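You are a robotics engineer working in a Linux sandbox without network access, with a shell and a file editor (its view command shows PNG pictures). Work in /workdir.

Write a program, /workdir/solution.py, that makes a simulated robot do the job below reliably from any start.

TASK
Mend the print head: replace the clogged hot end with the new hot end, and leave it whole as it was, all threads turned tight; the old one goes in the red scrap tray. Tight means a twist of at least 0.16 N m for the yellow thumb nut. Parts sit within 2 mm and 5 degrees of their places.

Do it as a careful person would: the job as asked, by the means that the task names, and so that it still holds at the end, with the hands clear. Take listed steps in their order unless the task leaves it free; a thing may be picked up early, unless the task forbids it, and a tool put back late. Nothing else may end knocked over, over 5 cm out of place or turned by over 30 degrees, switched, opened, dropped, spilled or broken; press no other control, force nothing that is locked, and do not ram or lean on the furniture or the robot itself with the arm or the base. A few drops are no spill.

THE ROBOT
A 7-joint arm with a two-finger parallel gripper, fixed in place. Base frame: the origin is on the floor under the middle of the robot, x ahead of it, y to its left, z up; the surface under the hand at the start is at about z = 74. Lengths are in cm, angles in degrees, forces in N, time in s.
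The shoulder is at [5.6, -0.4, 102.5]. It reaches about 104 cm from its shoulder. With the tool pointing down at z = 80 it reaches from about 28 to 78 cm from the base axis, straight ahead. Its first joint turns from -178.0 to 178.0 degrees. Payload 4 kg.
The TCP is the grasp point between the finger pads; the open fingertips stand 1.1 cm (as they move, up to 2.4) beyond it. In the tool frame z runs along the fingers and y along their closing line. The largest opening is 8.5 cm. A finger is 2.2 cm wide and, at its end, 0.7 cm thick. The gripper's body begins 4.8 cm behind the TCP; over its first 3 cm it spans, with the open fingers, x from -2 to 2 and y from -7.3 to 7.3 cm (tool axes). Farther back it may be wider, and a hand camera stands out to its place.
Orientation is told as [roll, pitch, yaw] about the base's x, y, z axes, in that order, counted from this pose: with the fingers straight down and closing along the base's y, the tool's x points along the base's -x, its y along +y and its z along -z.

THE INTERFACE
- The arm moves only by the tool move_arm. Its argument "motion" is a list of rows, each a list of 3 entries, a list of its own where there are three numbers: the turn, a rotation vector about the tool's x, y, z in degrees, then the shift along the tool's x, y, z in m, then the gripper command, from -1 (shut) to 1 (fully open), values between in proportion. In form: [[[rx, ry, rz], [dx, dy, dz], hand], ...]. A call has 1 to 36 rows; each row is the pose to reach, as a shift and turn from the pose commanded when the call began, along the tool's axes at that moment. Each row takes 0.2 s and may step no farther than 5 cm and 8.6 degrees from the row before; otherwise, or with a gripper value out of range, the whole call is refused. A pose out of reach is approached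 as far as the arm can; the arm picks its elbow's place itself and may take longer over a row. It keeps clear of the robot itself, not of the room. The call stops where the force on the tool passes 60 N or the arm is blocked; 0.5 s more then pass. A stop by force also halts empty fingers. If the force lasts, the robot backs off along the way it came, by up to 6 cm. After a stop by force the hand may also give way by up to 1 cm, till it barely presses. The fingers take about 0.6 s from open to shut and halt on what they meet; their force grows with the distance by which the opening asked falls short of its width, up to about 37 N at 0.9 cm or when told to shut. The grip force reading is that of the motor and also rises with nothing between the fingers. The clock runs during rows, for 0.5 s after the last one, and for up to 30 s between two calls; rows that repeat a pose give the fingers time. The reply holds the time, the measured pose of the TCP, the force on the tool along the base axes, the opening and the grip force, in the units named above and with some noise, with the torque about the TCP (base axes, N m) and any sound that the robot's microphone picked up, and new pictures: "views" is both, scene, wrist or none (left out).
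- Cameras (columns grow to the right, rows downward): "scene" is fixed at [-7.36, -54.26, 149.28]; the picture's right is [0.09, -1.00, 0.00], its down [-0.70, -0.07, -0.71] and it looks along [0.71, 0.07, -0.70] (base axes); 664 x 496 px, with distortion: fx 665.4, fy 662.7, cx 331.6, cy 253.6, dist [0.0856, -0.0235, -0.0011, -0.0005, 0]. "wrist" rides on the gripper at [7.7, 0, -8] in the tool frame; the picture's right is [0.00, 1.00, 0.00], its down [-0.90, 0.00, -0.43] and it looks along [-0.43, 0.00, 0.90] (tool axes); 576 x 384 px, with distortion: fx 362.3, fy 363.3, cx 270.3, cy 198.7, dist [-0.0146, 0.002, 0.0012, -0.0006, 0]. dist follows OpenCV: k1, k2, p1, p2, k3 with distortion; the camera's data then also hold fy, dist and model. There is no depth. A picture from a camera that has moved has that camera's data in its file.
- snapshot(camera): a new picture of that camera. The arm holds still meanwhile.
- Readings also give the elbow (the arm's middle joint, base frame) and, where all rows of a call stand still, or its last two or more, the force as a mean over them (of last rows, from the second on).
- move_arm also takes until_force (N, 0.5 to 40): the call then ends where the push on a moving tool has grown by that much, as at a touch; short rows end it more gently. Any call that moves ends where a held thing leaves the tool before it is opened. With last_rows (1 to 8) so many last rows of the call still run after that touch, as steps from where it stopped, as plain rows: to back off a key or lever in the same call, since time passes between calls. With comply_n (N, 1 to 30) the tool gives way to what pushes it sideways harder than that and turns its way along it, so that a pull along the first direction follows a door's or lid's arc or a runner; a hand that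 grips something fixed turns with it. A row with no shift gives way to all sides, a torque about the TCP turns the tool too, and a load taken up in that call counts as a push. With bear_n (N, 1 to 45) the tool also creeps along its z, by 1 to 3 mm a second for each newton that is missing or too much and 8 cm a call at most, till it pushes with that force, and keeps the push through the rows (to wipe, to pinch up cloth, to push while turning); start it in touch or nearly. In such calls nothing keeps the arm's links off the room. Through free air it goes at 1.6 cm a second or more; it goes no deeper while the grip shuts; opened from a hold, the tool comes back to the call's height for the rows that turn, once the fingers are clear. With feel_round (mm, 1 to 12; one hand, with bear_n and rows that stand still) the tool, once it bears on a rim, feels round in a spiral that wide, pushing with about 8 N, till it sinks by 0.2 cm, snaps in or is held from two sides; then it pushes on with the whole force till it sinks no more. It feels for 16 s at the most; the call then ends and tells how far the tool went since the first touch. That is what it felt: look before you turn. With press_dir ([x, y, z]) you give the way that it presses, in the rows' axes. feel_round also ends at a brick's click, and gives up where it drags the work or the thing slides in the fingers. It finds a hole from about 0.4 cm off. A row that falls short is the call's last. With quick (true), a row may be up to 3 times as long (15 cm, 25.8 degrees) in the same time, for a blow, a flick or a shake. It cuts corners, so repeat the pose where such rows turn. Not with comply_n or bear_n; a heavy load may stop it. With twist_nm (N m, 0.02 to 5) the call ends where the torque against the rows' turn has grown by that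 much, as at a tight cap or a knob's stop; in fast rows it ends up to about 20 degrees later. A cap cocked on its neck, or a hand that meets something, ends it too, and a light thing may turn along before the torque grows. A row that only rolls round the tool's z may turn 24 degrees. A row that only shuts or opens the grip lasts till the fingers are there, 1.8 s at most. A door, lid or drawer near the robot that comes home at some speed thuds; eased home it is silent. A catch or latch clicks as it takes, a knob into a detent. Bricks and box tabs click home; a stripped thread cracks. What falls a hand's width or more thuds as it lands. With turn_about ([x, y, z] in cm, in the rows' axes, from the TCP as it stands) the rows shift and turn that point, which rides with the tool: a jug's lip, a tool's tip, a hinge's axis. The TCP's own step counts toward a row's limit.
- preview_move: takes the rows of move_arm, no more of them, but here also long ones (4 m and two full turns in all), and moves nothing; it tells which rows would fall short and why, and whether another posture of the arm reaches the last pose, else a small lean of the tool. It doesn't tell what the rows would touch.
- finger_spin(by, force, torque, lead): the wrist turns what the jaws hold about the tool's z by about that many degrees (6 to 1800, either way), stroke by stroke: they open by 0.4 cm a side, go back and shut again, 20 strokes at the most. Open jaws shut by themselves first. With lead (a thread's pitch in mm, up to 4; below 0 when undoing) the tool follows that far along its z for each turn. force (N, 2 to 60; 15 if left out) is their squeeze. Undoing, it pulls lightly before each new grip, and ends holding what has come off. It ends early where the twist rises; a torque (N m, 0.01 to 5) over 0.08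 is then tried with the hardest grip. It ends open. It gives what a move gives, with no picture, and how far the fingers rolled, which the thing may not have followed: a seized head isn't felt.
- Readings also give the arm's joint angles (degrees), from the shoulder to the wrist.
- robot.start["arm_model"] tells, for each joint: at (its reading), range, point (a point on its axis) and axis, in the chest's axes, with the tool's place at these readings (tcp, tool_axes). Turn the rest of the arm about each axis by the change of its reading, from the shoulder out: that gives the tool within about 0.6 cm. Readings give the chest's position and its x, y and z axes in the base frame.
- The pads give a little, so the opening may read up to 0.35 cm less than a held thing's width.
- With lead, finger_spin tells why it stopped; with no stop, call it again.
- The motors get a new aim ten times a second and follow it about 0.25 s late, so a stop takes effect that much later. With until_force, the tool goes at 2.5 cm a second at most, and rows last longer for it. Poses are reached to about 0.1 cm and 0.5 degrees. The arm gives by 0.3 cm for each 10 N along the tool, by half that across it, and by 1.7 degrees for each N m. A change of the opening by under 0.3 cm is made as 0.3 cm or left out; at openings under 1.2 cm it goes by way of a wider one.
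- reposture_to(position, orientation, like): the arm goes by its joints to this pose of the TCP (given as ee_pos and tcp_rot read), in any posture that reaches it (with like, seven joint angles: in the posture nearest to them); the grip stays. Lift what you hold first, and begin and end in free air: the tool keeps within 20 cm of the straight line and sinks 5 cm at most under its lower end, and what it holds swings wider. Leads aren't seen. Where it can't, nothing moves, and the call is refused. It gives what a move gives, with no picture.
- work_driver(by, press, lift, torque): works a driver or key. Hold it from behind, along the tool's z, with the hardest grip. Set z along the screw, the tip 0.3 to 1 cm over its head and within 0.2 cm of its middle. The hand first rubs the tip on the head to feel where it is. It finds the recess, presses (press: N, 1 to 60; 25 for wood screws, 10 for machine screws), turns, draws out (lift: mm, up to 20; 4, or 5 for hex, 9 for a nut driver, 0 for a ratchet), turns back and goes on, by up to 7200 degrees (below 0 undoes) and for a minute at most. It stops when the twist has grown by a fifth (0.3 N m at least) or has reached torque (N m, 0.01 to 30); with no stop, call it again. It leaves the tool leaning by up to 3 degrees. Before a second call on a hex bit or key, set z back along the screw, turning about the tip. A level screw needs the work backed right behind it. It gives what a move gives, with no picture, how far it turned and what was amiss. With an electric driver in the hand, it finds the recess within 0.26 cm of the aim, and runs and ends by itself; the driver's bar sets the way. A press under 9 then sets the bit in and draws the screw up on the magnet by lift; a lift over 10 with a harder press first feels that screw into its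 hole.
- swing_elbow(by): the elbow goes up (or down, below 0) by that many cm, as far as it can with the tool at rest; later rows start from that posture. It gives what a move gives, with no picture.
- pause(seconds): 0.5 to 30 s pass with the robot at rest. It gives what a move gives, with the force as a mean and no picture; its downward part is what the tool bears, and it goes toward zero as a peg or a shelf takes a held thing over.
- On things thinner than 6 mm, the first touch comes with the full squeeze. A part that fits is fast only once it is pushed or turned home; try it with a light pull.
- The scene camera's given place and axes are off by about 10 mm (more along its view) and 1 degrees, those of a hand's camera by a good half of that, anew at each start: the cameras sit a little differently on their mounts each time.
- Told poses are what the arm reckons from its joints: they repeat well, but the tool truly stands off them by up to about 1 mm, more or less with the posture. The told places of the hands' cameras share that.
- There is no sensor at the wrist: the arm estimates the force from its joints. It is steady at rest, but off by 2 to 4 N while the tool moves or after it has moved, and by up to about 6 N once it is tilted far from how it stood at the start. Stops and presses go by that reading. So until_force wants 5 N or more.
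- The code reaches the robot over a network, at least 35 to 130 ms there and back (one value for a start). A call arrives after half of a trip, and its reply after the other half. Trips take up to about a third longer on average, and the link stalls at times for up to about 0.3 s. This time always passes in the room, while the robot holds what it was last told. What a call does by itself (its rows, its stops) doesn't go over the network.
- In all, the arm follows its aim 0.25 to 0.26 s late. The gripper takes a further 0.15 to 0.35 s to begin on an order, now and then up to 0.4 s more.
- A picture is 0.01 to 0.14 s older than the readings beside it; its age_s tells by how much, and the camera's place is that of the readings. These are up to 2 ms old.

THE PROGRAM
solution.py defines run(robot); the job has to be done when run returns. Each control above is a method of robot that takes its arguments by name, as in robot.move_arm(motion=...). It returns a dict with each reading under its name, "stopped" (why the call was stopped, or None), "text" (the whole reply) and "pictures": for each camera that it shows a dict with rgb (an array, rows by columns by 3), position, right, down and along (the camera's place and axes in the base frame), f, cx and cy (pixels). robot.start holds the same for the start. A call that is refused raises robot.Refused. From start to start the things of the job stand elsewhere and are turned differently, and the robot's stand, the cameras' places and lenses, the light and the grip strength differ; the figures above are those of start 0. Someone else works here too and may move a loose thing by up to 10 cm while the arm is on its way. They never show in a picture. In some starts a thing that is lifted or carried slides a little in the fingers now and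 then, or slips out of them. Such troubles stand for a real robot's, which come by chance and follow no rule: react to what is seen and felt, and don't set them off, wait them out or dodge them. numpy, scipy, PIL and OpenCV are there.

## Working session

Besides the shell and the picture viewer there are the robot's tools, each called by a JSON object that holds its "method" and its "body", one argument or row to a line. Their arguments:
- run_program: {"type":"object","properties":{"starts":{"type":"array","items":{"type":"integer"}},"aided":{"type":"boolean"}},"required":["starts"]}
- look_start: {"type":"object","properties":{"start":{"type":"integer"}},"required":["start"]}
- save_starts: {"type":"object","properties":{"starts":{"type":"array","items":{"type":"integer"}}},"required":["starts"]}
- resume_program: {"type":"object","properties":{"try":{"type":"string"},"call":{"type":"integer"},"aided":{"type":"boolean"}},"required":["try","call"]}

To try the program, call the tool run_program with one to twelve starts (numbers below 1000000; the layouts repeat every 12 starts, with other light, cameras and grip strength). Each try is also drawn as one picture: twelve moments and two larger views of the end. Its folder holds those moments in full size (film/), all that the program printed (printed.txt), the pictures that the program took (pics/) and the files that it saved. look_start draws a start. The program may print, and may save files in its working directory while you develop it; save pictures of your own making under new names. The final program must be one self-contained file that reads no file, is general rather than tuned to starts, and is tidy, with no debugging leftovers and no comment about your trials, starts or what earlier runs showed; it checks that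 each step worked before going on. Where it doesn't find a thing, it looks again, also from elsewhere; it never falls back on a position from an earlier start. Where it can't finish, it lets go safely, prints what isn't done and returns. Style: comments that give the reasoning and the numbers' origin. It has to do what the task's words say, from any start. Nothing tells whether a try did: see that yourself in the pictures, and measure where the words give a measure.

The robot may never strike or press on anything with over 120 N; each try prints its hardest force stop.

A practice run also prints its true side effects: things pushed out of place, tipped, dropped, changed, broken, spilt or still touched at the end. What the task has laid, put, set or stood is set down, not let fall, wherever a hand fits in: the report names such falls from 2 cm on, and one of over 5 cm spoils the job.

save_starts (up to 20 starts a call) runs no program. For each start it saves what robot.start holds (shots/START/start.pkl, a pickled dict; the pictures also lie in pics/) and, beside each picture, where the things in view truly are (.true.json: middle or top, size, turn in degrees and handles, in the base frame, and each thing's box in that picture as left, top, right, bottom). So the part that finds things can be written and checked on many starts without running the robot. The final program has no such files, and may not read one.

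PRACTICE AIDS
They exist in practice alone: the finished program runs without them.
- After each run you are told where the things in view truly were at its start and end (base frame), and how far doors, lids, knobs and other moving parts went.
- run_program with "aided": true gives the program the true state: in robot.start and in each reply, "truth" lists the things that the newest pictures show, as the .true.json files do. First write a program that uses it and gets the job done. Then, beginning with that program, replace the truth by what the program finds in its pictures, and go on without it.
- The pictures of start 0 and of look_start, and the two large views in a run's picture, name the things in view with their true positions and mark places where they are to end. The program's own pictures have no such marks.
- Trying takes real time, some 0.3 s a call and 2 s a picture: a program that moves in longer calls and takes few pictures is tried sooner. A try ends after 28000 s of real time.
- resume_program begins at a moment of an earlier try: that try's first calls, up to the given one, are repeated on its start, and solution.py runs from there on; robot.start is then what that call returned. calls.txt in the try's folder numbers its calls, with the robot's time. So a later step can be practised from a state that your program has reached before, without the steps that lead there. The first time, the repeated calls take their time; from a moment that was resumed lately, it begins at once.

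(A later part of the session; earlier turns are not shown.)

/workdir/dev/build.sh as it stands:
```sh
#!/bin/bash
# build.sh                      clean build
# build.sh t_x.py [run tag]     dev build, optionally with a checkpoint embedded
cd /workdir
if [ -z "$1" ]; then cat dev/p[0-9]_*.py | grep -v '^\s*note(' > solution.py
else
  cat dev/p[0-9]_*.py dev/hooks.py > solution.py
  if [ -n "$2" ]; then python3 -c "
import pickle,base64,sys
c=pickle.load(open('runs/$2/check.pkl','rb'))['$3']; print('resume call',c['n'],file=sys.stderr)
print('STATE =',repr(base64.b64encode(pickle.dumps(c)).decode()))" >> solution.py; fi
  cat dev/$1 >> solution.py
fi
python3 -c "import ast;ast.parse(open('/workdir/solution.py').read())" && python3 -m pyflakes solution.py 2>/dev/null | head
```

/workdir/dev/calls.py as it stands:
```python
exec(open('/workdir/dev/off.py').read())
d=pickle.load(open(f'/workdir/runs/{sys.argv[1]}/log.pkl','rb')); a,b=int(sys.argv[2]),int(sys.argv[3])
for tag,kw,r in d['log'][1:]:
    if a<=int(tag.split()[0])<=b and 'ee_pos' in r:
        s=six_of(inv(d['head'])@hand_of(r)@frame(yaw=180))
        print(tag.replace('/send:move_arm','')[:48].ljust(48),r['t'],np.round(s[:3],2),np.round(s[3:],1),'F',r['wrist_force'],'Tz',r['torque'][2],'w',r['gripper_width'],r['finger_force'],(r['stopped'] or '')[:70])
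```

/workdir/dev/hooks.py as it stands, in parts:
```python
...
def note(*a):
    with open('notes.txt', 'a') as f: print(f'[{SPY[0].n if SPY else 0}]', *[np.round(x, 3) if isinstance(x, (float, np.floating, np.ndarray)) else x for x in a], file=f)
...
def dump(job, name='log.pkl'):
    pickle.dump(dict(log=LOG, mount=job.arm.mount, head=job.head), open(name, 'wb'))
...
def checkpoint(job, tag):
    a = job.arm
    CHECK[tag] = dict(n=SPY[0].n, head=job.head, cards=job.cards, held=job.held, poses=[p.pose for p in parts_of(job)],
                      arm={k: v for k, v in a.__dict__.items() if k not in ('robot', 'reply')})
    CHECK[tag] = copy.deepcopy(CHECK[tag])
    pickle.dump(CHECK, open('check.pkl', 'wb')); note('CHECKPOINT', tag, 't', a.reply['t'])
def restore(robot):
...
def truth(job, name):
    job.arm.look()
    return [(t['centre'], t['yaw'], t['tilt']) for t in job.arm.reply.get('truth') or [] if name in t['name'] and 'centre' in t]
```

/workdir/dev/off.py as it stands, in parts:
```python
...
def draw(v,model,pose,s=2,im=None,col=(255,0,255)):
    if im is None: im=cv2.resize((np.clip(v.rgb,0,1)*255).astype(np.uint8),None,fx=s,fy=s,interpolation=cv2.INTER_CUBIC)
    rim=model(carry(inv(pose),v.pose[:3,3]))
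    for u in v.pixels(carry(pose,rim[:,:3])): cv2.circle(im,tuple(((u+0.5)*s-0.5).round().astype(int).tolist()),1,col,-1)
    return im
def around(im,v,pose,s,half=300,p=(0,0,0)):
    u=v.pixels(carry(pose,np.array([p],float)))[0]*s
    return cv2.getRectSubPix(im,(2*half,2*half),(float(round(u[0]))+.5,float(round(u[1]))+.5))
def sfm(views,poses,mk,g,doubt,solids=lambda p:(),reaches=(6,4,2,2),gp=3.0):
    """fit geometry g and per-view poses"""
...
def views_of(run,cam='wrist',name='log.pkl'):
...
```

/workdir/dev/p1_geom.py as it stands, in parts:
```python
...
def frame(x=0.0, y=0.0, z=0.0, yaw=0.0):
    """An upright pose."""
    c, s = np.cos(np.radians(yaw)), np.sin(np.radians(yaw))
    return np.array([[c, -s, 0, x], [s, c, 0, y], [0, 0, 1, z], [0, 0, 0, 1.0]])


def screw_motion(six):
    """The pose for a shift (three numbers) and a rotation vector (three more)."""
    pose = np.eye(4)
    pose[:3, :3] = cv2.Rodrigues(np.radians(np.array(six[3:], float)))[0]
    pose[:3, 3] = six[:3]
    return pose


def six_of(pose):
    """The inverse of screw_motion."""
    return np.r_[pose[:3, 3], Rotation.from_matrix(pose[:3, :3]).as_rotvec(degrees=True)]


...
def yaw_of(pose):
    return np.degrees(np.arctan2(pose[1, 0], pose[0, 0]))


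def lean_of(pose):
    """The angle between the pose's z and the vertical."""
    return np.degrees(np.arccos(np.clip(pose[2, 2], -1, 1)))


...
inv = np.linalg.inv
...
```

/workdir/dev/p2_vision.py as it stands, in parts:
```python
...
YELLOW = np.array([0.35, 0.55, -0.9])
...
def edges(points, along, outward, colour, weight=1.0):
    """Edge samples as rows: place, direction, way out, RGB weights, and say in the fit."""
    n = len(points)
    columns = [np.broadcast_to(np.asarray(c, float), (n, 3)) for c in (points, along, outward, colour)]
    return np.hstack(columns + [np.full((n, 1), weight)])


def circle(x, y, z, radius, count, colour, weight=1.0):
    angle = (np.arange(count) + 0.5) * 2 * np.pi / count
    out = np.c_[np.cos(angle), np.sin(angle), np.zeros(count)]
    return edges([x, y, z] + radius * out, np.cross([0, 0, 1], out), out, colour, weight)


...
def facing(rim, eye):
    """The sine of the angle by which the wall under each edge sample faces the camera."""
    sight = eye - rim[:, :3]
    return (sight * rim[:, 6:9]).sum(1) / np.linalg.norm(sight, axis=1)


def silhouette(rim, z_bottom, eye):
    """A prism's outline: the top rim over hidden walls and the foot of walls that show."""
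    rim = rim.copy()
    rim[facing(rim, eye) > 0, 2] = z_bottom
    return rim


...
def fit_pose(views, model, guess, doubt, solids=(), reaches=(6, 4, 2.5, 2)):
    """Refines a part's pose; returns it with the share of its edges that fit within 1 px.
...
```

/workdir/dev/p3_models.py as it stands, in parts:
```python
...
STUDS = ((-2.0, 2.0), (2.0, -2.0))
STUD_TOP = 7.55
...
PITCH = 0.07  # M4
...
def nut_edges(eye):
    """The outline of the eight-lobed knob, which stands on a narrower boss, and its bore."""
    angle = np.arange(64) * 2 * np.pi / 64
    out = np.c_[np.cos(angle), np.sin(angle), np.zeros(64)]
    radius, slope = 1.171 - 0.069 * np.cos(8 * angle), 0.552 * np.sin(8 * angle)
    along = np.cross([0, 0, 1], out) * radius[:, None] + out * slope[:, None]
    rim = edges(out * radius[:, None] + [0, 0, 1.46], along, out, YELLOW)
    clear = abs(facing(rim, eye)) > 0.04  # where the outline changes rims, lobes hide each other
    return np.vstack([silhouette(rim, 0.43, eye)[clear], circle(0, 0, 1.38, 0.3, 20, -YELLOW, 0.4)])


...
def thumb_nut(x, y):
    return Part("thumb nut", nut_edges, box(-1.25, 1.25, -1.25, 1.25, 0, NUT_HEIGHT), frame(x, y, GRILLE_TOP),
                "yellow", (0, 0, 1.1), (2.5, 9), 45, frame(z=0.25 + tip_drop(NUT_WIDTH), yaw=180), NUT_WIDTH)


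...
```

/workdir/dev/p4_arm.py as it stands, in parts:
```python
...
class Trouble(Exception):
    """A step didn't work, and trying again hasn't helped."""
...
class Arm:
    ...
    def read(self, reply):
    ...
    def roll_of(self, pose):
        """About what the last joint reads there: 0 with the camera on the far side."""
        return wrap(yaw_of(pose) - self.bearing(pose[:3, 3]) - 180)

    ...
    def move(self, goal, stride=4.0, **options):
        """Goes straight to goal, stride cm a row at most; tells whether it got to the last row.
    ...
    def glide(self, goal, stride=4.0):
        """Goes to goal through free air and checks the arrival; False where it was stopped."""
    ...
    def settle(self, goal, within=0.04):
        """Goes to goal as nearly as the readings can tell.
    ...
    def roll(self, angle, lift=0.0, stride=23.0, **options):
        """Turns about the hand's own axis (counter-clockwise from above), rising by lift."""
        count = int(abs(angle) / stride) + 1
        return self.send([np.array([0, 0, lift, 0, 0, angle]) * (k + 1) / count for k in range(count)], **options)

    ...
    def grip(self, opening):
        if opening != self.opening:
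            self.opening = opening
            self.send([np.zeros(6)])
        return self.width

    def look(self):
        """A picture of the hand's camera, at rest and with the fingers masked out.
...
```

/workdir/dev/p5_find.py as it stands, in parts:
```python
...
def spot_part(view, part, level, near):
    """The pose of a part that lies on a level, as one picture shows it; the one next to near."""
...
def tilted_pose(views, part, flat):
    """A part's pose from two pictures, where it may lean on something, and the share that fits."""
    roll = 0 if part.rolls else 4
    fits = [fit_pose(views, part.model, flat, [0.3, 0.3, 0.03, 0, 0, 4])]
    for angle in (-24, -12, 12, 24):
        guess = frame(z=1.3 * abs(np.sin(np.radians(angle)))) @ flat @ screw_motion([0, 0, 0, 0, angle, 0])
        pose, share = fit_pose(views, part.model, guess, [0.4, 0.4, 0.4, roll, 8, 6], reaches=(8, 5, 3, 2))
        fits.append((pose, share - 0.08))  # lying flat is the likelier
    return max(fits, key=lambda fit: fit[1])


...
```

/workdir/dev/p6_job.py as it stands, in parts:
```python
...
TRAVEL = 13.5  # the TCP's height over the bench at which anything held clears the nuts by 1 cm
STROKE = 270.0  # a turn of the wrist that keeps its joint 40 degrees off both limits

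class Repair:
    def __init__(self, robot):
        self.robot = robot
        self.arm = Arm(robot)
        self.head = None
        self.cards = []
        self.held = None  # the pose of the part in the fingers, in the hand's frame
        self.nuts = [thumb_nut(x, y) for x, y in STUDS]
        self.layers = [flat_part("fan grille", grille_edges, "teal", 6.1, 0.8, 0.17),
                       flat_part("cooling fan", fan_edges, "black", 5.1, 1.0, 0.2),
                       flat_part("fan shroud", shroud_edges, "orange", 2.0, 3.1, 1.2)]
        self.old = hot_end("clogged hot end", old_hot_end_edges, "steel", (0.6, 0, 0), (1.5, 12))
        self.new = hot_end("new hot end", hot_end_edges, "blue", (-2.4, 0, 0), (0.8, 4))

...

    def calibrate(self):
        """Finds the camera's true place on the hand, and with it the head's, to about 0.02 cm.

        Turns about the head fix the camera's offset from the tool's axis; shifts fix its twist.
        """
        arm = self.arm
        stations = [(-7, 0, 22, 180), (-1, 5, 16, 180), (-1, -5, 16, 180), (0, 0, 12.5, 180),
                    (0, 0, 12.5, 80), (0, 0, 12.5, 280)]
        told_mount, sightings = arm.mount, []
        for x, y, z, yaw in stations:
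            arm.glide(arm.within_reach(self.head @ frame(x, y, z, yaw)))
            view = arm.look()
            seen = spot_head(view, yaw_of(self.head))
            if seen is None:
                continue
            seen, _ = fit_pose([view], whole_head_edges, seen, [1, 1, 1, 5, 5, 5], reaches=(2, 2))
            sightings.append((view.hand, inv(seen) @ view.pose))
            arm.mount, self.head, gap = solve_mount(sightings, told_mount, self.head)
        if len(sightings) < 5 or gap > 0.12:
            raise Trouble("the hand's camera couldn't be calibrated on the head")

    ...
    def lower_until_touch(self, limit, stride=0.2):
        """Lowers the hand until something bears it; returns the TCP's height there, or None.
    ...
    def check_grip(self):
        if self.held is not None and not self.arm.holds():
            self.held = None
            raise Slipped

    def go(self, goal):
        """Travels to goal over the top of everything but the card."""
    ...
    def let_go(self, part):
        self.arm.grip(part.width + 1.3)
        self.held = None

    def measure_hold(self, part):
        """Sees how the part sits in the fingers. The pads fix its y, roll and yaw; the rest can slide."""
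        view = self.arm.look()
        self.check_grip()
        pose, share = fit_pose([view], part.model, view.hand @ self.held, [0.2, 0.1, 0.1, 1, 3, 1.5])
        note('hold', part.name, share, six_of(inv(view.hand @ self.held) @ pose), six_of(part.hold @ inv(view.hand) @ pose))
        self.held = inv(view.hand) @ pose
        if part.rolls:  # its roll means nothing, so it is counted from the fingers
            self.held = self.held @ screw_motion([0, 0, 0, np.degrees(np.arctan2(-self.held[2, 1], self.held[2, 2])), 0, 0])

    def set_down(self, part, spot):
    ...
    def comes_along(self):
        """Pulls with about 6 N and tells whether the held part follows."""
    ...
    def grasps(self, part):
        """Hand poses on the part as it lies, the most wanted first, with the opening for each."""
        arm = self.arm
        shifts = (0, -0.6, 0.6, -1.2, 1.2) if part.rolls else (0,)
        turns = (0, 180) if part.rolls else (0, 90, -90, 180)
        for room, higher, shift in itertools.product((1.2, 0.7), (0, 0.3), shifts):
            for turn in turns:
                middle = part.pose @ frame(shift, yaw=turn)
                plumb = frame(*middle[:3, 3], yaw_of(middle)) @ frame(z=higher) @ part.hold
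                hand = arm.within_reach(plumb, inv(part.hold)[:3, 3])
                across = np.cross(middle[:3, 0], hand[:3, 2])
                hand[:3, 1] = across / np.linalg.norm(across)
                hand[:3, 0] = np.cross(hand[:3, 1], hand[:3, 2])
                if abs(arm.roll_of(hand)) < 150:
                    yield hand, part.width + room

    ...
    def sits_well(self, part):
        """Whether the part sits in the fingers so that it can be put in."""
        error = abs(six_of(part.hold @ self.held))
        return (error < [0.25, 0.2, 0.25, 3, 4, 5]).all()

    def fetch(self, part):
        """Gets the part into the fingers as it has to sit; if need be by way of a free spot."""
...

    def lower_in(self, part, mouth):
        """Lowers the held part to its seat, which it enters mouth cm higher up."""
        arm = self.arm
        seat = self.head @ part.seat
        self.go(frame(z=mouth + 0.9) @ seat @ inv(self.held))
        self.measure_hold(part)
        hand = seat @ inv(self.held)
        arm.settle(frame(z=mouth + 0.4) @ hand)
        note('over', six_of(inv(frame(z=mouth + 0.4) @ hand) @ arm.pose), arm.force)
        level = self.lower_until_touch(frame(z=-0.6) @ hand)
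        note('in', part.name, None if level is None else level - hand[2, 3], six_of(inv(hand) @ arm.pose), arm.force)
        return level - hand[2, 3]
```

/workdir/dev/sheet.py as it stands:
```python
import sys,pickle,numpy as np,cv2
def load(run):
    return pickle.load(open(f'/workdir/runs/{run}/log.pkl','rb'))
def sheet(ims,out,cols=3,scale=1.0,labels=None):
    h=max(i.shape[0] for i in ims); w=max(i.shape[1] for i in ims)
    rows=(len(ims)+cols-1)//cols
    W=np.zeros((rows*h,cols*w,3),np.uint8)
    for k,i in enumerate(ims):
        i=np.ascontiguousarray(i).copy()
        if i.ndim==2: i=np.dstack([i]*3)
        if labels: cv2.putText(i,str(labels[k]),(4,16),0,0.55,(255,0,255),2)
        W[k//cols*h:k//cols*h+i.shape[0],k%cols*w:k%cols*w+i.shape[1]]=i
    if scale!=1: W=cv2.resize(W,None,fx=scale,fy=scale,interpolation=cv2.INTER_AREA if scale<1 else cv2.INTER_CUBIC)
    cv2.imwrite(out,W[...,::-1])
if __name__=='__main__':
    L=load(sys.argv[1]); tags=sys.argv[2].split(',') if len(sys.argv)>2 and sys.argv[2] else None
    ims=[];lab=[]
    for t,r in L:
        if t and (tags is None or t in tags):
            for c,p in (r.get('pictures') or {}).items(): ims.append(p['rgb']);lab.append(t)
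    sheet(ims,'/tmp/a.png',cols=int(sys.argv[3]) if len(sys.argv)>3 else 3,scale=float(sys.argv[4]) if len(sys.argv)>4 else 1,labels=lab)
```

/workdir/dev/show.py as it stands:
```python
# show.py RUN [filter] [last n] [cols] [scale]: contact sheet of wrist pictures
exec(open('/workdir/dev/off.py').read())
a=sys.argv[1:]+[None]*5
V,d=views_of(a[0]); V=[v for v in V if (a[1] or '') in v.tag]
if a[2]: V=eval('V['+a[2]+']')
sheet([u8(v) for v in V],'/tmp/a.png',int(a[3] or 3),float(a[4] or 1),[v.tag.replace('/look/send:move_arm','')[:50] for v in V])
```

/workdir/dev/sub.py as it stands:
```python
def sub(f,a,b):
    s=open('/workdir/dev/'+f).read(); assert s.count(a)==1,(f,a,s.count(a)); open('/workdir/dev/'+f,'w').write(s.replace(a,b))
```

View /tmp/a.png

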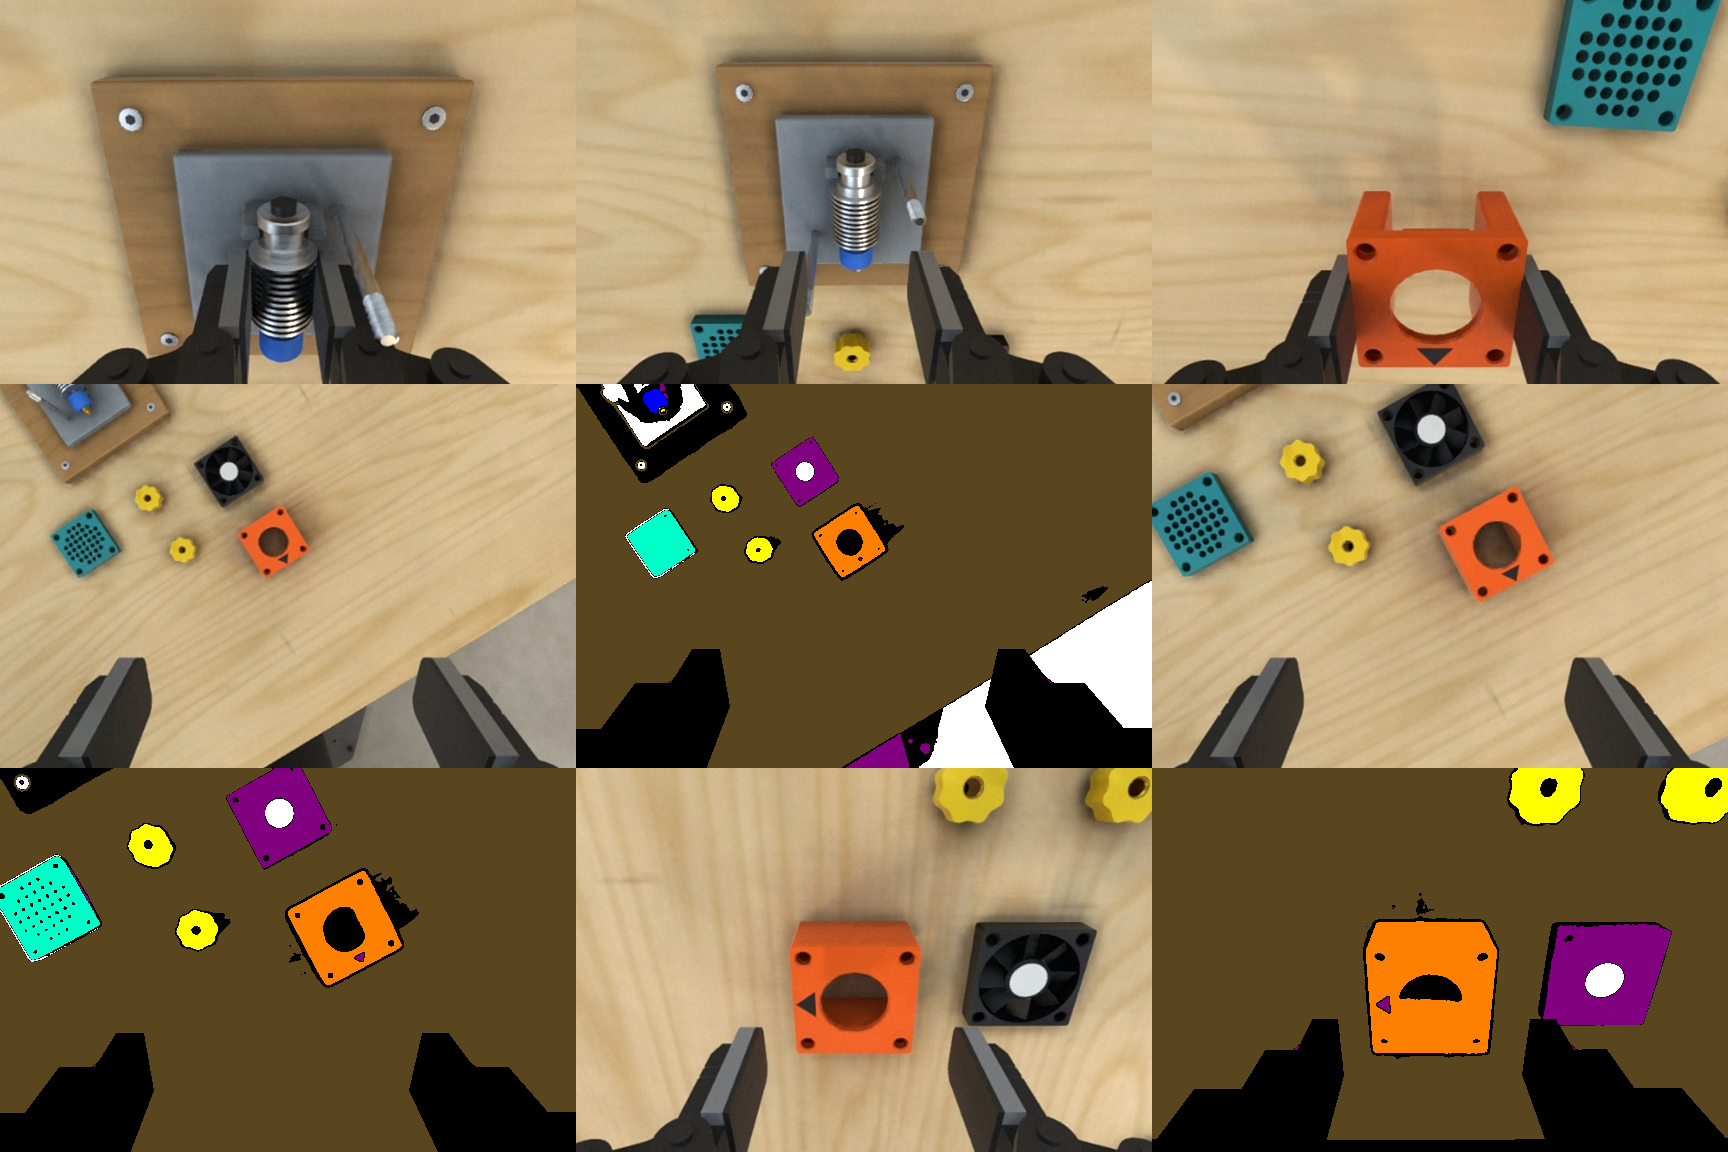

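```bash
cd /workdir && python3 - <<'E'
exec(open('/workdir/dev/sub.py').read())
sub('p6_job.py','"orange", 2.0, 3.1, 1.2)','"orange", 2.0, 3.1, 1.5)')
s=open('dev/p6_job.py').read()
i=s.index('    def lower_in(')
s=s[:i]+'''    def lower_in(self, part, mouth):
        """Lowers the held part to its seat, which it enters mouth cm higher up; False if it won't go.

        Groove and holes leave 0.06 cm of play, so after a miss it tries that far to each side.
        """
        arm = self.arm
        seat = self.head @ part.seat
        self.go(frame(z=mouth + 0.9) @ seat @ inv(self.held))
        for x, y in NUDGES:
            self.measure_hold(part)
            if not self.sits_well(part):
                return False
            hand = seat @ frame(x, y) @ inv(self.held)
            arm.settle(frame(z=mouth + 0.35) @ hand, 0.03)
            note('over', six_of(inv(frame(z=mouth + 0.35) @ hand) @ arm.pose), arm.force)
            level = self.lower_until_touch(frame(z=-0.6) @ hand)
            self.check_grip()
            note('in', part.name, None if level is None else level - hand[2, 3], six_of(inv(hand) @ arm.pose), arm.force)
            if level is not None and abs(level - hand[2, 3]) < 0.13:
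                return True
            arm.move(frame(z=mouth + 0.9) @ hand, 1.0)
        return False
'''
s=s.replace('''STROKE = 270.0''','''NUDGES = ((0, 0), (0, 0), (0.07, 0), (-0.07, 0), (0, 0.07), (0, -0.07), (0.13, 0), (-0.13, 0), (0, 0.13), (0, -0.13))
STROKE = 270.0''')
open('dev/p6_job.py','w').write(s)
sub('p6_job.py','''        turns = (0, 180) if part.rolls else (0, 90, -90, 180)
''','''        turns = sorted(range(-180, 180, 180 if part.rolls else min(part.period, 90)), key=abs)
''')
sub('p6_job.py','''            self.held = self.held @ screw_motion([0, 0, 0, np.degrees(np.arctan2(-self.held[2, 1], self.held[2, 2])), 0, 0])
''','''            roll = np.degrees(np.arctan2(self.held[2, 1], self.held[2, 2]))
            self.held = self.held @ screw_motion([0, 0, 0, -roll, 0, 0])
        if part in self.nuts:  # and any lobe is as good as another
            self.held = self.held @ frame(yaw=-45 * round(yaw_of(part.hold @ self.held) / 45))
''')
E
cat > dev/t_asm.py <<'E'
def run(robot):
    job = restore(robot); arm = job.arm
    try:
        job.new.spot = job.new.pose
        job.lower_in(job.new, 1.2); arm.look(); note(truth(job, 'new'))
        job.let_go(job.new); arm.move(arm.aim @ frame(z=5), 2.0); note(truth(job, 'new')); checkpoint(job, 'new')
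        for k, part in reversed(list(enumerate(job.layers))):
            job.fetch(part)
            assert job.lower_in(part, STUD_TOP - part.seat[2, 3]); arm.look()
            job.let_go(part); arm.move(arm.aim @ frame(z=4), 2.0); note(truth(job, part.name.split()[-1])); checkpoint(job, f'back{k}')
        job.fetch(job.nuts[0]); checkpoint(job, 'nut_held')
    except Exception as e: traceback.print_exc(file=sys.stdout)
    finally: dump(job)
E
dev/build.sh t_asm.py 013_start14 new_held; tail -3 runs/013_start14/calls.txt
```

```text
507 809.0 s move_arm
508 810.2 s move_arm
509 811.3 s move_armresume call 309
```

{"method": "resume_program", "body": {
  "try": "runs/013_start14",
  "call": 309,
  "aided": true
}}

```text
start 14: the program ran to its end; ended at 797 s after 212 calls; force stops 0; side effects: hr nut0 is still touched; picture: runs/014_start14/film.png
truly, at the start (base frame, cm): new hot end middle [47.0, -65.6, 75.1], turned -61.0 degrees; orange fan shroud middle [38.2, -59.4, 77.5], turned -135.0 degrees; black cooling fan middle [38.2, -59.4, 79.6], turned -135.0 degrees; teal fan grille middle [38.2, -59.4, 80.5], turned -135.0 degrees; yellow thumb nut middle [38.2, -56.6, 81.6], turned -135.0 degrees; yellow thumb nut middle [38.2, -62.2, 81.6], turned -135.0 degrees; clogged hot end middle [38.0, -59.2, 77.5], turned -135.0 degrees; red scrap tray top [61.5, -41.7, 74.4], turned -132.0 degrees
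truly, at the end (base frame, cm): new hot end middle [38.0, -59.2, 77.5], turned -135.0 degrees; orange fan shroud middle [38.2, -59.4, 77.5], turned -135.0 degrees; black cooling fan middle [38.2, -59.5, 79.6], turned -135.0 degrees; teal fan grille middle [38.2, -59.4, 80.5], turned -135.0 degrees; yellow thumb nut middle [33.9, -46.7, 77.8], turned 68.0 degrees; yellow thumb nut middle [25.5, -46.8, 74.7], turned 22.0 degrees; red scrap tray middle [61.5, -41.7, 75.4], turned -132.0 degrees; spare part rest middle [21.9, -75.7, 75.0], turned -135.0 degrees; leaflet middle [63.8, -69.3, 87.3], turned -138.0 degrees
```

```bash
cd /workdir && cat runs/014_start14/notes.txt
```

```text
[313] hold new hot end 0.971 [ 0.009 -0.001  0.004  0.    -0.212 -0.002] [-0.002 -0.    -0.025  0.    -0.925  0.032]
[318] over [ 0.007 -0.027 -0.039  0.004 -0.175  0.267] [0.2 0.  2. ]
[321] in new hot end 0.031 [-0.056 -0.02   0.032 -0.004 -0.075 -0.233] [0.6 0.5 4.1]
[323] [([38.0, -59.2, 77.5], -135.0, 8)]
[326] [([38.0, -59.2, 77.5], -135.0, 7)]
[326] CHECKPOINT new t 561.6
[332] spot fan shroud 23.903 0.998 1.0
[337] spot fan shroud 24.869 1.0 1.0
[337] located fan shroud 1.0 [-18.98    7.968   0.017   0.      0.     -0.126]
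[337] grasp fan shroud 0.1 0 6.2 [ 0. -0.  0.  0.  0. -0.] 13.68
[343] last look 0.0 [-0. -0.  0.  0.  0. -0.]
[349] spot fan shroud 24.725 0.997 0.955
[353] spot fan shroud 24.801 1.0 1.0
[353] located fan shroud 0.962 [-19.037  14.72    0.017   0.      0.      2.889]
[353] grasp fan shroud 0.1 0 6.2 [ 0. -0.  0.  0.  0. -0.] 8.508
[359] last look 1.0 [-0.002 -0.003  0.     0.     0.     0.072]
[365] down None [ 0.031 -0.001 -0.061 -0.1    0.1    0.174]
[368] hold fan shroud 0.985 [-0.03   0.007  0.009  0.04   0.803  0.101] [-0.028  0.006  0.041  0.241  0.803  0.028]
[372] hold fan shroud 0.985 [ 0.009  0.     0.008 -0.074 -0.075  0.097] [-0.018  0.006  0.048  0.167  0.728  0.126]
[375] over [-0.028 -0.002 -0.017  0.132 -0.228  0.161] [ 0.8 -0.5  0.8]
[378] in fan shroud 0.023 [ 0.007 -0.009  0.024  0.132 -0.228  0.161] [ 0.8 -0.6  2.2]
[382] [([38.2, -59.4, 77.5], -135.0, 0)]
[382] CHECKPOINT back2 t 633.1
[389] spot cooling fan 22.474 1.0 0.912
[393] spot cooling fan 23.555 1.0 1.0
[393] located cooling fan 0.996 [-13.933  -8.024  -0.002   0.      0.      0.294]
[393] grasp cooling fan 0.1 0 6.2 [ 0. -0.  0.  0.  0. -0.] 28.479
[399] last look 1.0 [-0.042  0.005  0.     0.     0.    -0.108]
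[403] down None [-0.003 -0.004  0.017 -0.3    0.1   -0.151]
[406] hold cooling fan 1.0 [ 0.01   0.024  0.02  -0.029  0.052 -0.069] [-0.006 -0.001 -0.007 -0.028 -0.148 -0.218]
[410] hold cooling fan 1.0 [ 0.002  0.001  0.002  0.03  -0.026  0.006] [-0.004 -0.    -0.005  0.002 -0.174 -0.212]
[411] over [ 0.023 -0.005 -0.02  -0.001  0.074  0.123] [ 1.3 -1.2  1.1]
[414] in cooling fan 0.02 [ 0.016  0.016  0.02  -0.001  0.074  0.123] [ 0.8 -0.8  1.5]
[418] [([38.2, -59.4, 77.5], -135.0, 0), ([38.2, -59.4, 79.6], -135.0, 0), ([35.3, -45.3, 74.4], -135.0, 0)]
[418] CHECKPOINT back1 t 676.6
[424] spot fan grille 23.14 1.0 0.994
[428] spot fan grille 24.063 1.0 1.0
[428] located fan grille 1.0 [-12.016   7.995  -0.002   0.      0.     -0.111]
[428] grasp fan grille 0.1 0 6.2 [ 0. -0.  0.  0.  0. -0.] 11.901
[434] last look 1.0 [-0.036 -0.028  0.     0.     0.    -0.019]
[440] down None [-0.021 -0.029 -0.023 -0.2    0.    -0.135]
[443] hold fan grille 1.0 [ 0.06   0.033  0.04  -0.055 -0.041  0.06 ] [0.045 0.    0.053 0.045 0.358 0.095]
[447] hold fan grille 1.0 [ 0.013  0.001  0.015  0.021 -0.07  -0.011] [0.058 0.002 0.068 0.066 0.288 0.084]
[456] over [-0.028  0.009  0.013  0.032  0.012  0.419] [0.6 0.2 0.4]
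[459] in fan grille 0.013 [-0.035 -0.012  0.013  0.031  0.112  0.418] [ 0.  -0.5  2. ]
[463] [([38.2, -59.4, 80.5], -135.0, 0)]
[463] CHECKPOINT back0 t 727.6
[469] spot thumb nut 4.357 1.0 0.696
[473] spot thumb nut 4.647 1.0 0.88
[473] located thumb nut 0.792 [-11.938   0.146   0.103   4.888   1.916 -44.739]
[473] grasp thumb nut 0.1 0 3.49 [-0.    -0.     0.     3.698  3.538 -0.114] -24.805
[479] last look 0.9 [ 0.053 -0.033  0.     0.    -0.    -0.843]
[485] down None [-0.021 -0.019  0.023  0.248 -0.046  0.03 ]
[488] hold thumb nut 0.73 [ 0.008  0.074 -0.085 -0.2   -1.72  -0.445] [-0.021  0.043 -0.153  3.53   1.886 -0.639]
[494] set down thumb nut 0.041
[502] spot thumb nut 4.162 1.0 0.652
[506] spot thumb nut 4.536 1.0 0.946
[506] located thumb nut 0.798 [-11.974   5.93    0.089  -1.318  -0.594 -45.406]
[506] grasp thumb nut 0.1 0 3.49 [ 0.     0.     0.    -0.961 -1.03  -0.009] -31.271
[512] last look 0.975 [ 0.029  0.009  0.    -0.     0.     0.486]
[518] down None [ 0.    -0.012 -0.049  0.092  0.208 -0.151]
[521] hold thumb nut 0.823 [-0.023  0.008 -0.026  0.072 -0.195  0.17 ] [-0.046 -0.005 -0.007 -0.898 -0.917  0.317]
[521] CHECKPOINT nut_held t 797.2
```

```bash
cd /workdir; cat > /tmp/t5.py <<'E'
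exec(open('/workdir/dev/off.py').read())
note=lambda *a:0
nut=thumb_nut(0,0)
ims=[]
V,d=views_of('014_start14'); H=d['head']
for v in V:
    n=v.tag.split()[0]
    if n in ('471','473','479','504','506','512'):
        p=spot_part(v,nut,H[2,3],H@frame(-12,0 if int(n)<490 else 6))
        ims.append(around(draw(v,nut_edges,p,8),v,p,8,240,(0,0,.8)))
    if n=='521':
        p=v.hand@inv(nut.hold); p,sh=fit_pose([v],nut_edges,p,[.1,.1,.1,0,0,1])
        ims.append(around(draw(v,nut_edges,p,4),v,p,4,240,(0,0,.8)))
V,d=views_of('011_start20'); H=d['head']
for v in V:
    if 'unscrew/measure' in v.tag:
        p=v.hand@inv(nut.hold); p,sh=fit_pose([v],nut_edges,p,[.1,.1,.1,0,0,1])
        ims.append(around(draw(v,nut_edges,p,4),v,p,4,240,(0,0,.8)))
sheet(ims[:8],'/tmp/a.png',4,1)
E
python3 /tmp/t5.py
```

```text
(no output)
```

View /tmp/a.png

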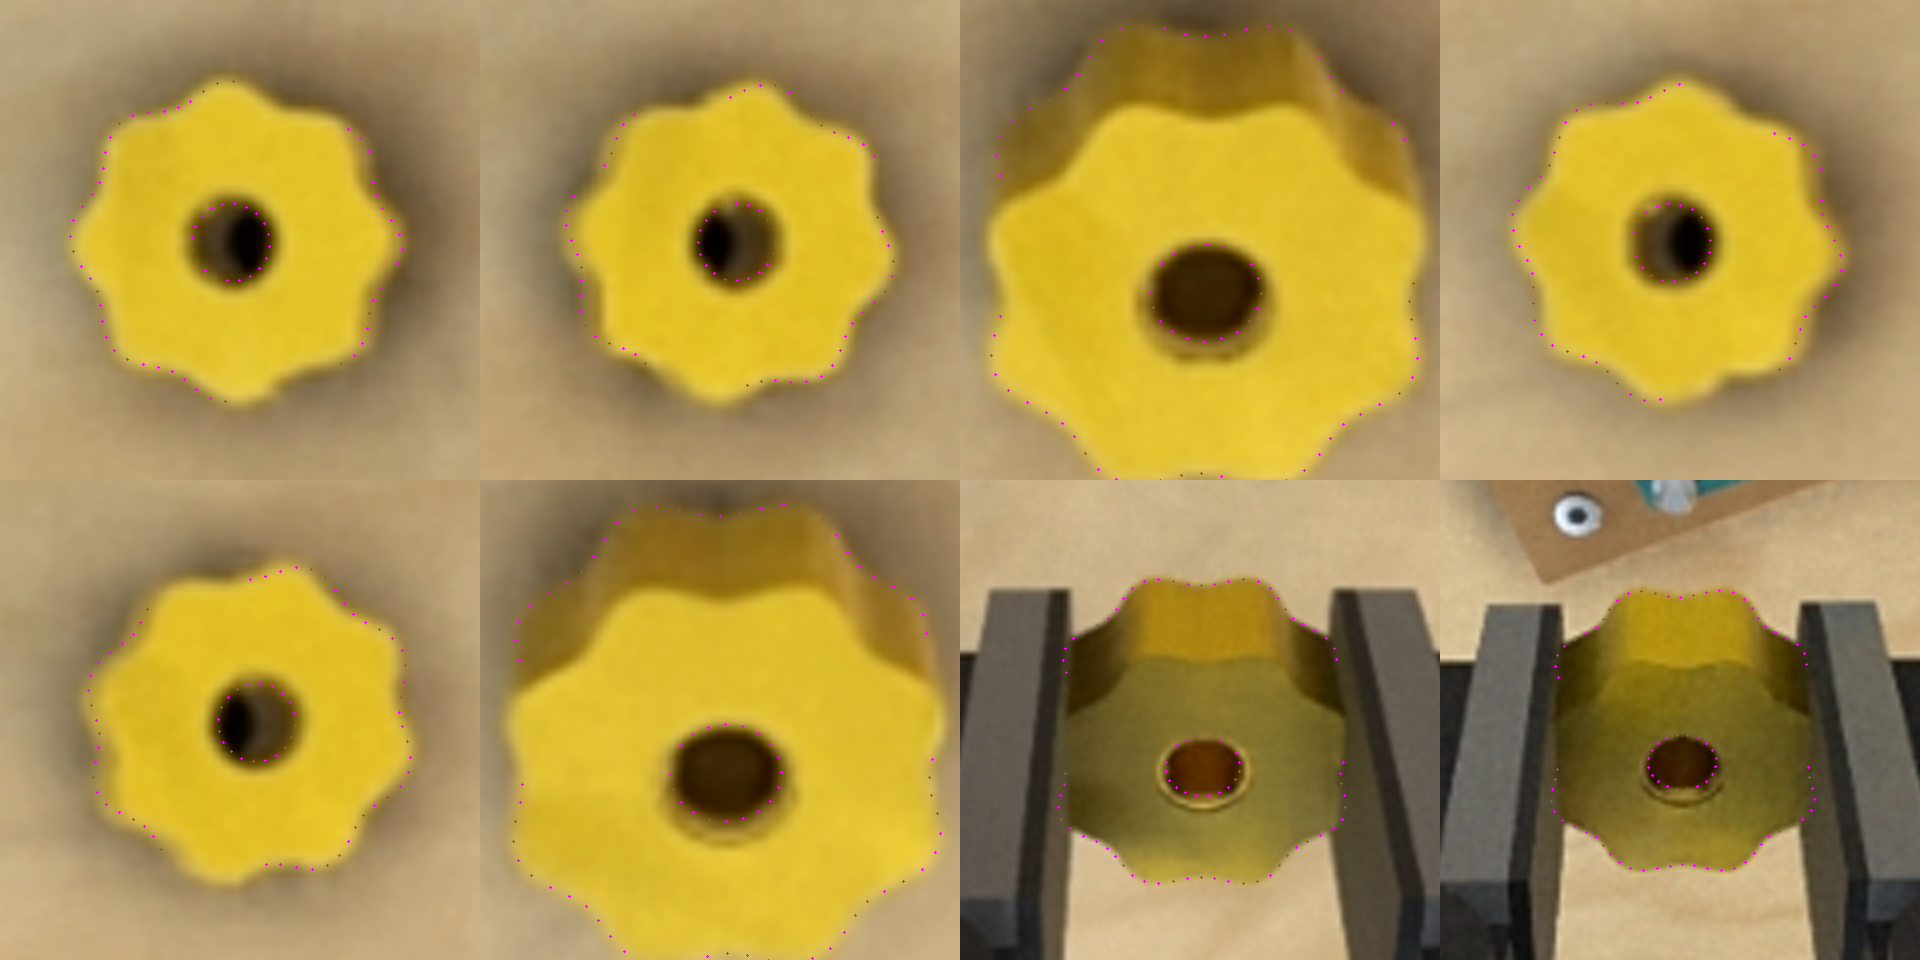

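```bash
cd /workdir && cat > /tmp/t6.py <<'E'
exec(open('/workdir/dev/off.py').read())
note=lambda *a:0
nut=thumb_nut(0,0)
def mk(g):
    def m(eye):
        angle = np.arange(64) * 2 * np.pi / 64
        out = np.c_[np.cos(angle), np.sin(angle), np.zeros(64)]
        radius, slope = g[0] - g[1] * np.cos(8 * angle)+g[6]*np.cos(16*angle), 0.552 * np.sin(8 * angle)
        along = np.cross([0, 0, 1], out) * radius[:, None] + out * slope[:, None]
        rim = edges(out * radius[:, None] + [0, 0, g[2]], along, out, YELLOW)
        clear = abs(facing(rim, eye)) > 0.04
        return np.vstack([silhouette(rim, g[3], eye)[clear], circle(0, 0, g[4], g[5], 20, -YELLOW, 0.4)])
    return m
views=[];poses=[]
for s in (14,15,20,22):
    V,d=views_of(f'011_start{s}'); H=d['head']
    k=0
    for v in V:
        if 'calibrate' in v.tag and v.hand[2,3]<92:
            for x,y in STUDS: views.append(v); poses.append(H@frame(x,y,6.9,22.5))
        if v.tag.endswith('unscrew/look/send:move_arm'):
            views.append(v); poses.append(H@frame(*STUDS[k],6.9,22.5)); k+=1
print(len(views))
g,P=sfm(views,poses,mk,[1.171,.069,1.46,.43,1.45,.34,0],[0.003,0.003,0,0,0,2],reaches=(3,2,2))
for s in (14,15,20,22):
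    V,d=views_of(f'011_start{s}'); H=d['head']
    for v in V:
        if 'unscrew/measure' in v.tag:
            p0=v.hand@inv(nut.hold); p,sh=fit_pose([v],mk(g),p0,[0.2, 0.1, 0.1, 1, 3, 1.5]); print(sh,six_of(inv(p0)@p))
E
python3 /tmp/t6.py; grep -h "hold thumb\|down thumb\| nut " runs/011_start*/printed.txt | cut -c1-120
```

```text
48
g [1.169 0.068 1.471 0.433 1.384 0.294 0.   ] med 0.10469631797508702 n 4160
0.8095238095238095 [-0.109 -0.002  0.004  0.017  0.297 -0.062]
0.9206349206349206 [-0.053 -0.005  0.015 -0.016  0.587  0.035]
0.9838709677419355 [-0.035 -0.001  0.002  0.017  0.499  0.131]
0.967741935483871 [-0.048 -0.003  0.018 -0.023  0.582 -0.057]
0.8888888888888888 [-0.044 -0.006 -0.013  0.001  0.322 -0.155]
0.9523809523809523 [-0.078 -0.005  0.004  0.028  0.502  0.205]
0.8225806451612904 [-0.069 -0.002  0.042  0.032  0.67   0.106]
0.9523809523809523 [-0.053 -0.011  0.029 -0.     0.514 -0.08 ]
[28] nut 1.0 0.951 [-0.005  0.017 -0.022  0.     0.    22.143]
[85] hold thumb nut 0.81 [-0.113 -0.002  0.008  0.015  0.405 -0.064] [-0.113 -0.002  0.008  0.015  0.405 -0.064]
[90] set down thumb nut -0.032
[97] nut 1.0 1.0 [-0.007  0.002 -0.003  0.     0.    22.057]
[154] hold thumb nut 0.921 [-0.057 -0.005  0.02  -0.026  0.721  0.032] [-0.057 -0.005  0.02  -0.026  0.721  0.032]
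[159] set down thumb nut -0.0
[28] nut 1.0 0.988 [-0.017  0.007 -0.011  0.     0.    22.662]
[87] hold thumb nut 0.984 [-0.038 -0.001  0.007  0.015  0.609  0.13 ] [-0.038 -0.001  0.007  0.015  0.609  0.13 ]
[92] set down thumb nut 0.008
[99] nut 1.0 1.0 [-0.018  0.011 -0.006  0.     0.    22.404]
[158] hold thumb nut 0.968 [-0.05  -0.002  0.024 -0.025  0.684 -0.047] [-0.05  -0.002  0.024 -0.025  0.684 -0.047]
[163] set down thumb nut 0.014
[29] nut 1.0 0.988 [-0.011 -0.023 -0.012  0.     0.    21.792]
[86] hold thumb nut 0.889 [-0.049 -0.006 -0.01   0.     0.418 -0.147] [-0.049 -0.006 -0.01   0.     0.418 -0.147]
[91] set down thumb nut -0.07
[98] nut 1.0 1.0 [-0.022 -0.02  -0.013  0.     0.    21.473]
[161] hold thumb nut 0.952 [-0.081 -0.006  0.008  0.021  0.606  0.198] [-0.081 -0.006  0.008  0.021  0.606  0.198]
[166] set down thumb nut -0.012
[28] nut 1.0 0.976 [-0.047  0.011 -0.016  0.     0.    22.298]
[85] hold thumb nut 0.823 [-0.074 -0.002  0.047  0.033  0.793  0.103] [-0.074 -0.002  0.047  0.033  0.793  0.103]
[90] set down thumb nut -0.054
[97] nut 1.0 1.0 [-0.011  0.014 -0.004  0.     0.    22.282]
[154] hold thumb nut 0.952 [-0.056 -0.011  0.035  0.001  0.63  -0.083] [-0.056 -0.011  0.035  0.001  0.63  -0.083]
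[159] set down thumb nut -0.005
```

```bash
cd /workdir && python3 - <<'E'
exec(open('/workdir/dev/sub.py').read())
sub('p3_models.py','circle(0, 0, 1.38, 0.3, 20, -YELLOW, 0.4)','circle(0, 0, 1.42, 0.32, 10, -YELLOW, 0.4)')
sub('p3_models.py','[0, 0, 1.46]','[0, 0, 1.47]')
sub('p5_find.py','''        fits.append((pose, share - 0.08))  # lying flat is the likelier''','''        if abs(pose[2, 0]) > 0.12 or lean_of(pose) > 8 and not part.rolls:
            fits.append((pose, share - 0.08))  # lying flat is the likelier''')
E
cat > dev/t_nut.py <<'E'
def run(robot):
    job = restore(robot); arm = job.arm; robot = job.robot
    nut = job.nuts[0]; seat = job.head @ nut.seat
    def st(tag): note(tag, 'z', (arm.pose @ job.held)[2, 3] - seat[2, 3], 'roll', arm.roll_of(arm.pose), 'F', arm.force, 'T', arm.reply['torque'], 'w', arm.width, arm.reply['finger_force'], arm.reply['stopped'])
    try:
        yaw = STROKE / 2 - arm.roll_of(seat @ nut.hold)
        top = seat @ frame(yaw=yaw)
        job.go(frame(z=1.6) @ top @ inv(job.held)); job.measure_hold(nut)
        hand = top @ inv(job.held)
        arm.settle(frame(z=1.1) @ hand, 0.03); st('over')
        level = job.lower_until_touch(frame(z=0.0) @ hand, 0.1); st('touch'); arm.look()
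        arm.move(frame(z=-0.12) @ arm.aim); st('push')
        for k in range(3):
            arm.roll(-90, -PITCH / 4, 15); st('turn')
        note(truth(job, 'nut'))
        arm.move(frame(z=0.12) @ arm.aim); st('ease')
        if job.comes_along(): raise Trouble('not caught')
        checkpoint(job, 'caught')
        grasp = frame(*seat[:2, 3], arm.pose[2, 3], yaw_of(hand))
        for k in range(7):
            arm.grip(3.6); arm.roll(STROKE); arm.glide(grasp); arm.grip(1.84); st('grip')
            arm.roll(-STROKE, -PITCH * .75, twist_nm=0.15); st('turn')
            if arm.reply['stopped']: break
            grasp = frame(z=-PITCH * .75) @ grasp
        note(truth(job, 'nut'))
        arm.grip(3.6); arm.roll(STROKE); arm.glide(grasp); checkpoint(job, 'nearly')
    except Exception as e: traceback.print_exc(file=sys.stdout)
    finally: dump(job)
E
dev/build.sh t_nut.py 014_start14 nut_held
```

```text
resume call 521
```

{"method": "resume_program", "body": {
  "try": "runs/014_start14",
  "call": 521,
  "aided": true
}}

```text
start 14: the program ran to its end; ended at 853 s after 37 calls; force stops 0; side effects: none; picture: runs/015_start14/film.png
truly, at the start (base frame, cm): new hot end middle [47.0, -65.6, 75.1], turned -61.0 degrees; orange fan shroud middle [38.2, -59.4, 77.5], turned -135.0 degrees; black cooling fan middle [38.2, -59.4, 79.6], turned -135.0 degrees; teal fan grille middle [38.2, -59.4, 80.5], turned -135.0 degrees; yellow thumb nut middle [38.2, -56.6, 81.6], turned -135.0 degrees; yellow thumb nut middle [38.2, -62.2, 81.6], turned -135.0 degrees; clogged hot end middle [38.0, -59.2, 77.5], turned -135.0 degrees; red scrap tray top [61.5, -41.7, 74.4], turned -132.0 degrees
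truly, at the end (base frame, cm): new hot end middle [38.0, -59.2, 77.5], turned -135.0 degrees; orange fan shroud middle [38.2, -59.4, 77.5], turned -135.0 degrees; black cooling fan middle [38.2, -59.5, 79.6], turned -135.0 degrees; teal fan grille middle [38.2, -59.4, 80.5], turned -135.0 degrees; yellow thumb nut middle [38.2, -56.6, 82.0], turned 44.0 degrees; yellow thumb nut middle [25.5, -46.8, 74.7], turned 22.0 degrees; clogged hot end middle [61.7, -40.4, 75.5], turned -132.0 degrees; red scrap tray top [61.5, -41.7, 74.4], turned -132.0 degrees; spare part rest middle [21.9, -75.7, 75.0], turned -135.0 degrees; leaflet middle [63.8, -69.3, 87.3], turned -138.0 degrees; red scrap tray middle [61.5, -41.7, 75.4], turned -132.0 degrees
```

```bash
cd /workdir && cat runs/015_start14/notes.txt
```

```text
[525] hold thumb nut 0.962 [-0.011 -0.009 -0.009  0.08   0.799  0.253] [-0.057 -0.014 -0.016 -0.822 -0.116  0.564]
[528] over z 1.095 roll 134.632 F [ 0.4 -1.4  0.8] T [0.16, 0.09, 0.15] w 2.24 17.6 None
[531] touch z 0.515 roll 134.199 F [ 0.1 -1.4  1.5] T [0.16, -0.24, 0.04] w 2.24 18.0 None
[533] push z 0.515 roll 134.199 F [-0.2 -0.9  2.8] T [0.19, -0.23, 0.05] w 2.24 17.8 None
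[534] turn z 0.505 roll 44.131 F [ 1.2 -2.8  3.4] T [0.12, 0.05, 0.24] w 2.24 18.1 None
[535] turn z 0.465 roll -45.907 F [ 1.3 -3.5  2.8] T [-0.04, 0.16, 0.13] w 2.24 18.2 None
[536] turn z 0.444 roll -136.018 F [-1.2 -1.8  3.9] T [0.3, 0.09, 0.1] w 2.24 17.5 None
[537] [([38.2, -56.6, 82.1], -39.0, 0), ([25.5, -46.8, 74.7], 22.0, 0)]
[538] ease z 0.444 roll -135.918 F [-1.6 -2.1  2.5] T [0.4, 0.11, 0.04] w 2.24 17.4 None
[539] pull 0.0 [-1.1 -3.3 -1.9]
[540] CHECKPOINT caught t 823.0
[544] grip z 0.475 roll 134.412 F [ 0.1 -0.4  2.4] T [0.15, -0.05, 0.07] w 2.24 18.2 None
[545] turn z 0.435 roll -135.578 F [ 1.5 -0.1  2.2] T [0.15, -0.12, 0.16] w 2.24 18.7 None
[549] grip z 0.365 roll 134.708 F [0.8 0.2 0.8] T [-0.21, 0.04, -0.21] w 2.24 18.7 None
[550] STOP ['roll', 'send'] stopped in row 2: the torque grew by the amount asked; the commanded pose is now the measured one
[550] turn z 0.364 roll 126.816 F [ 1.1 -1.4  0.2] T [0.07, 0.29, -0.2] w 2.24 18.2 stopped in row 2: the torque grew by the amount asked; the commanded pose is now the measured one
[551] [([38.2, -56.6, 82.0], 44.0, 0), ([25.5, -46.8, 74.7], 22.0, 0)]
[558] CHECKPOINT nearly t 853.0
```

```bash
cd /workdir && cat > dev/t_nut2.py <<'E'
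def run(robot):
    job = restore(robot); arm = job.arm; robot = job.robot
    nut = job.nuts[0]; seat = job.head @ nut.seat
    def st(tag): note(tag, 'z', round((arm.pose @ job.held)[2, 3] - seat[2, 3], 2), 'roll', round(arm.roll_of(arm.pose), 1), 'lag', round(six_of(inv(arm.aim) @ arm.pose)[5], 2), 'F', arm.force, 'T', arm.reply['torque'][2], 'w', arm.width, arm.reply['finger_force'], arm.reply['stopped'])
    try:
        grasp = arm.aim @ frame(z=0)
        grasp = frame(z=seat[2, 3] + 0.38 - (grasp @ job.held)[2, 3]) @ grasp @ frame(yaw=-7.5)
        for k in range(6):
            arm.glide(grasp); arm.grip(1.84)
            arm.roll(-STROKE, -PITCH * .75); st('turn')
            grasp = frame(z=-PITCH * .75) @ grasp
            arm.grip(3.6); arm.roll(STROKE)
        arm.glide(grasp); checkpoint(job, 'down')
        for s in range(3):
            arm.grip(1.84 if s < 2 else 0); st('grip')
            for k in range(22):
                arm.roll(-12); st(f'step {s} {k}')
                if k % 4 == 3: note([t[1] for t in truth(job, 'nut')])
            arm.grip(3.6); arm.glide(grasp @ frame(yaw=-200)); arm.glide(grasp)
    except Exception as e: traceback.print_exc(file=sys.stdout)
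    finally: dump(job)
E
dev/build.sh t_nut2.py 015_start14 nearly
```

```text
resume call 558
```

{"method": "resume_program", "body": {
  "try": "runs/015_start14",
  "call": 558,
  "aided": true
}}

```text
start 14: the program ran to its end; ended at 1037 s after 126 calls; force stops 0; side effects: none; picture: runs/016_start14/film.png
truly, at the start (base frame, cm): new hot end middle [47.0, -65.6, 75.1], turned -61.0 degrees; orange fan shroud middle [38.2, -59.4, 77.5], turned -135.0 degrees; black cooling fan middle [38.2, -59.4, 79.6], turned -135.0 degrees; teal fan grille middle [38.2, -59.4, 80.5], turned -135.0 degrees; yellow thumb nut middle [38.2, -56.6, 81.6], turned -135.0 degrees; yellow thumb nut middle [38.2, -62.2, 81.6], turned -135.0 degrees; clogged hot end middle [38.0, -59.2, 77.5], turned -135.0 degrees; red scrap tray top [61.5, -41.7, 74.4], turned -132.0 degrees
truly, at the end (base frame, cm): new hot end middle [38.0, -59.2, 77.5], turned -135.0 degrees; orange fan shroud middle [38.2, -59.4, 77.5], turned -135.0 degrees; black cooling fan middle [38.2, -59.5, 79.6], turned -135.0 degrees; teal fan grille middle [38.2, -59.4, 80.5], turned -135.0 degrees; yellow thumb nut middle [38.2, -56.6, 81.6], turned -143.0 degrees; yellow thumb nut middle [25.5, -46.8, 74.7], turned 22.0 degrees; clogged hot end middle [61.7, -40.4, 75.5], turned -132.0 degrees; red scrap tray top [61.5, -41.7, 74.4], turned -132.0 degrees; spare part rest middle [21.9, -75.7, 75.0], turned -135.0 degrees; leaflet middle [63.8, -69.3, 87.3], turned -138.0 degrees; red scrap tray middle [61.5, -41.7, 75.4], turned -132.0 degrees
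```

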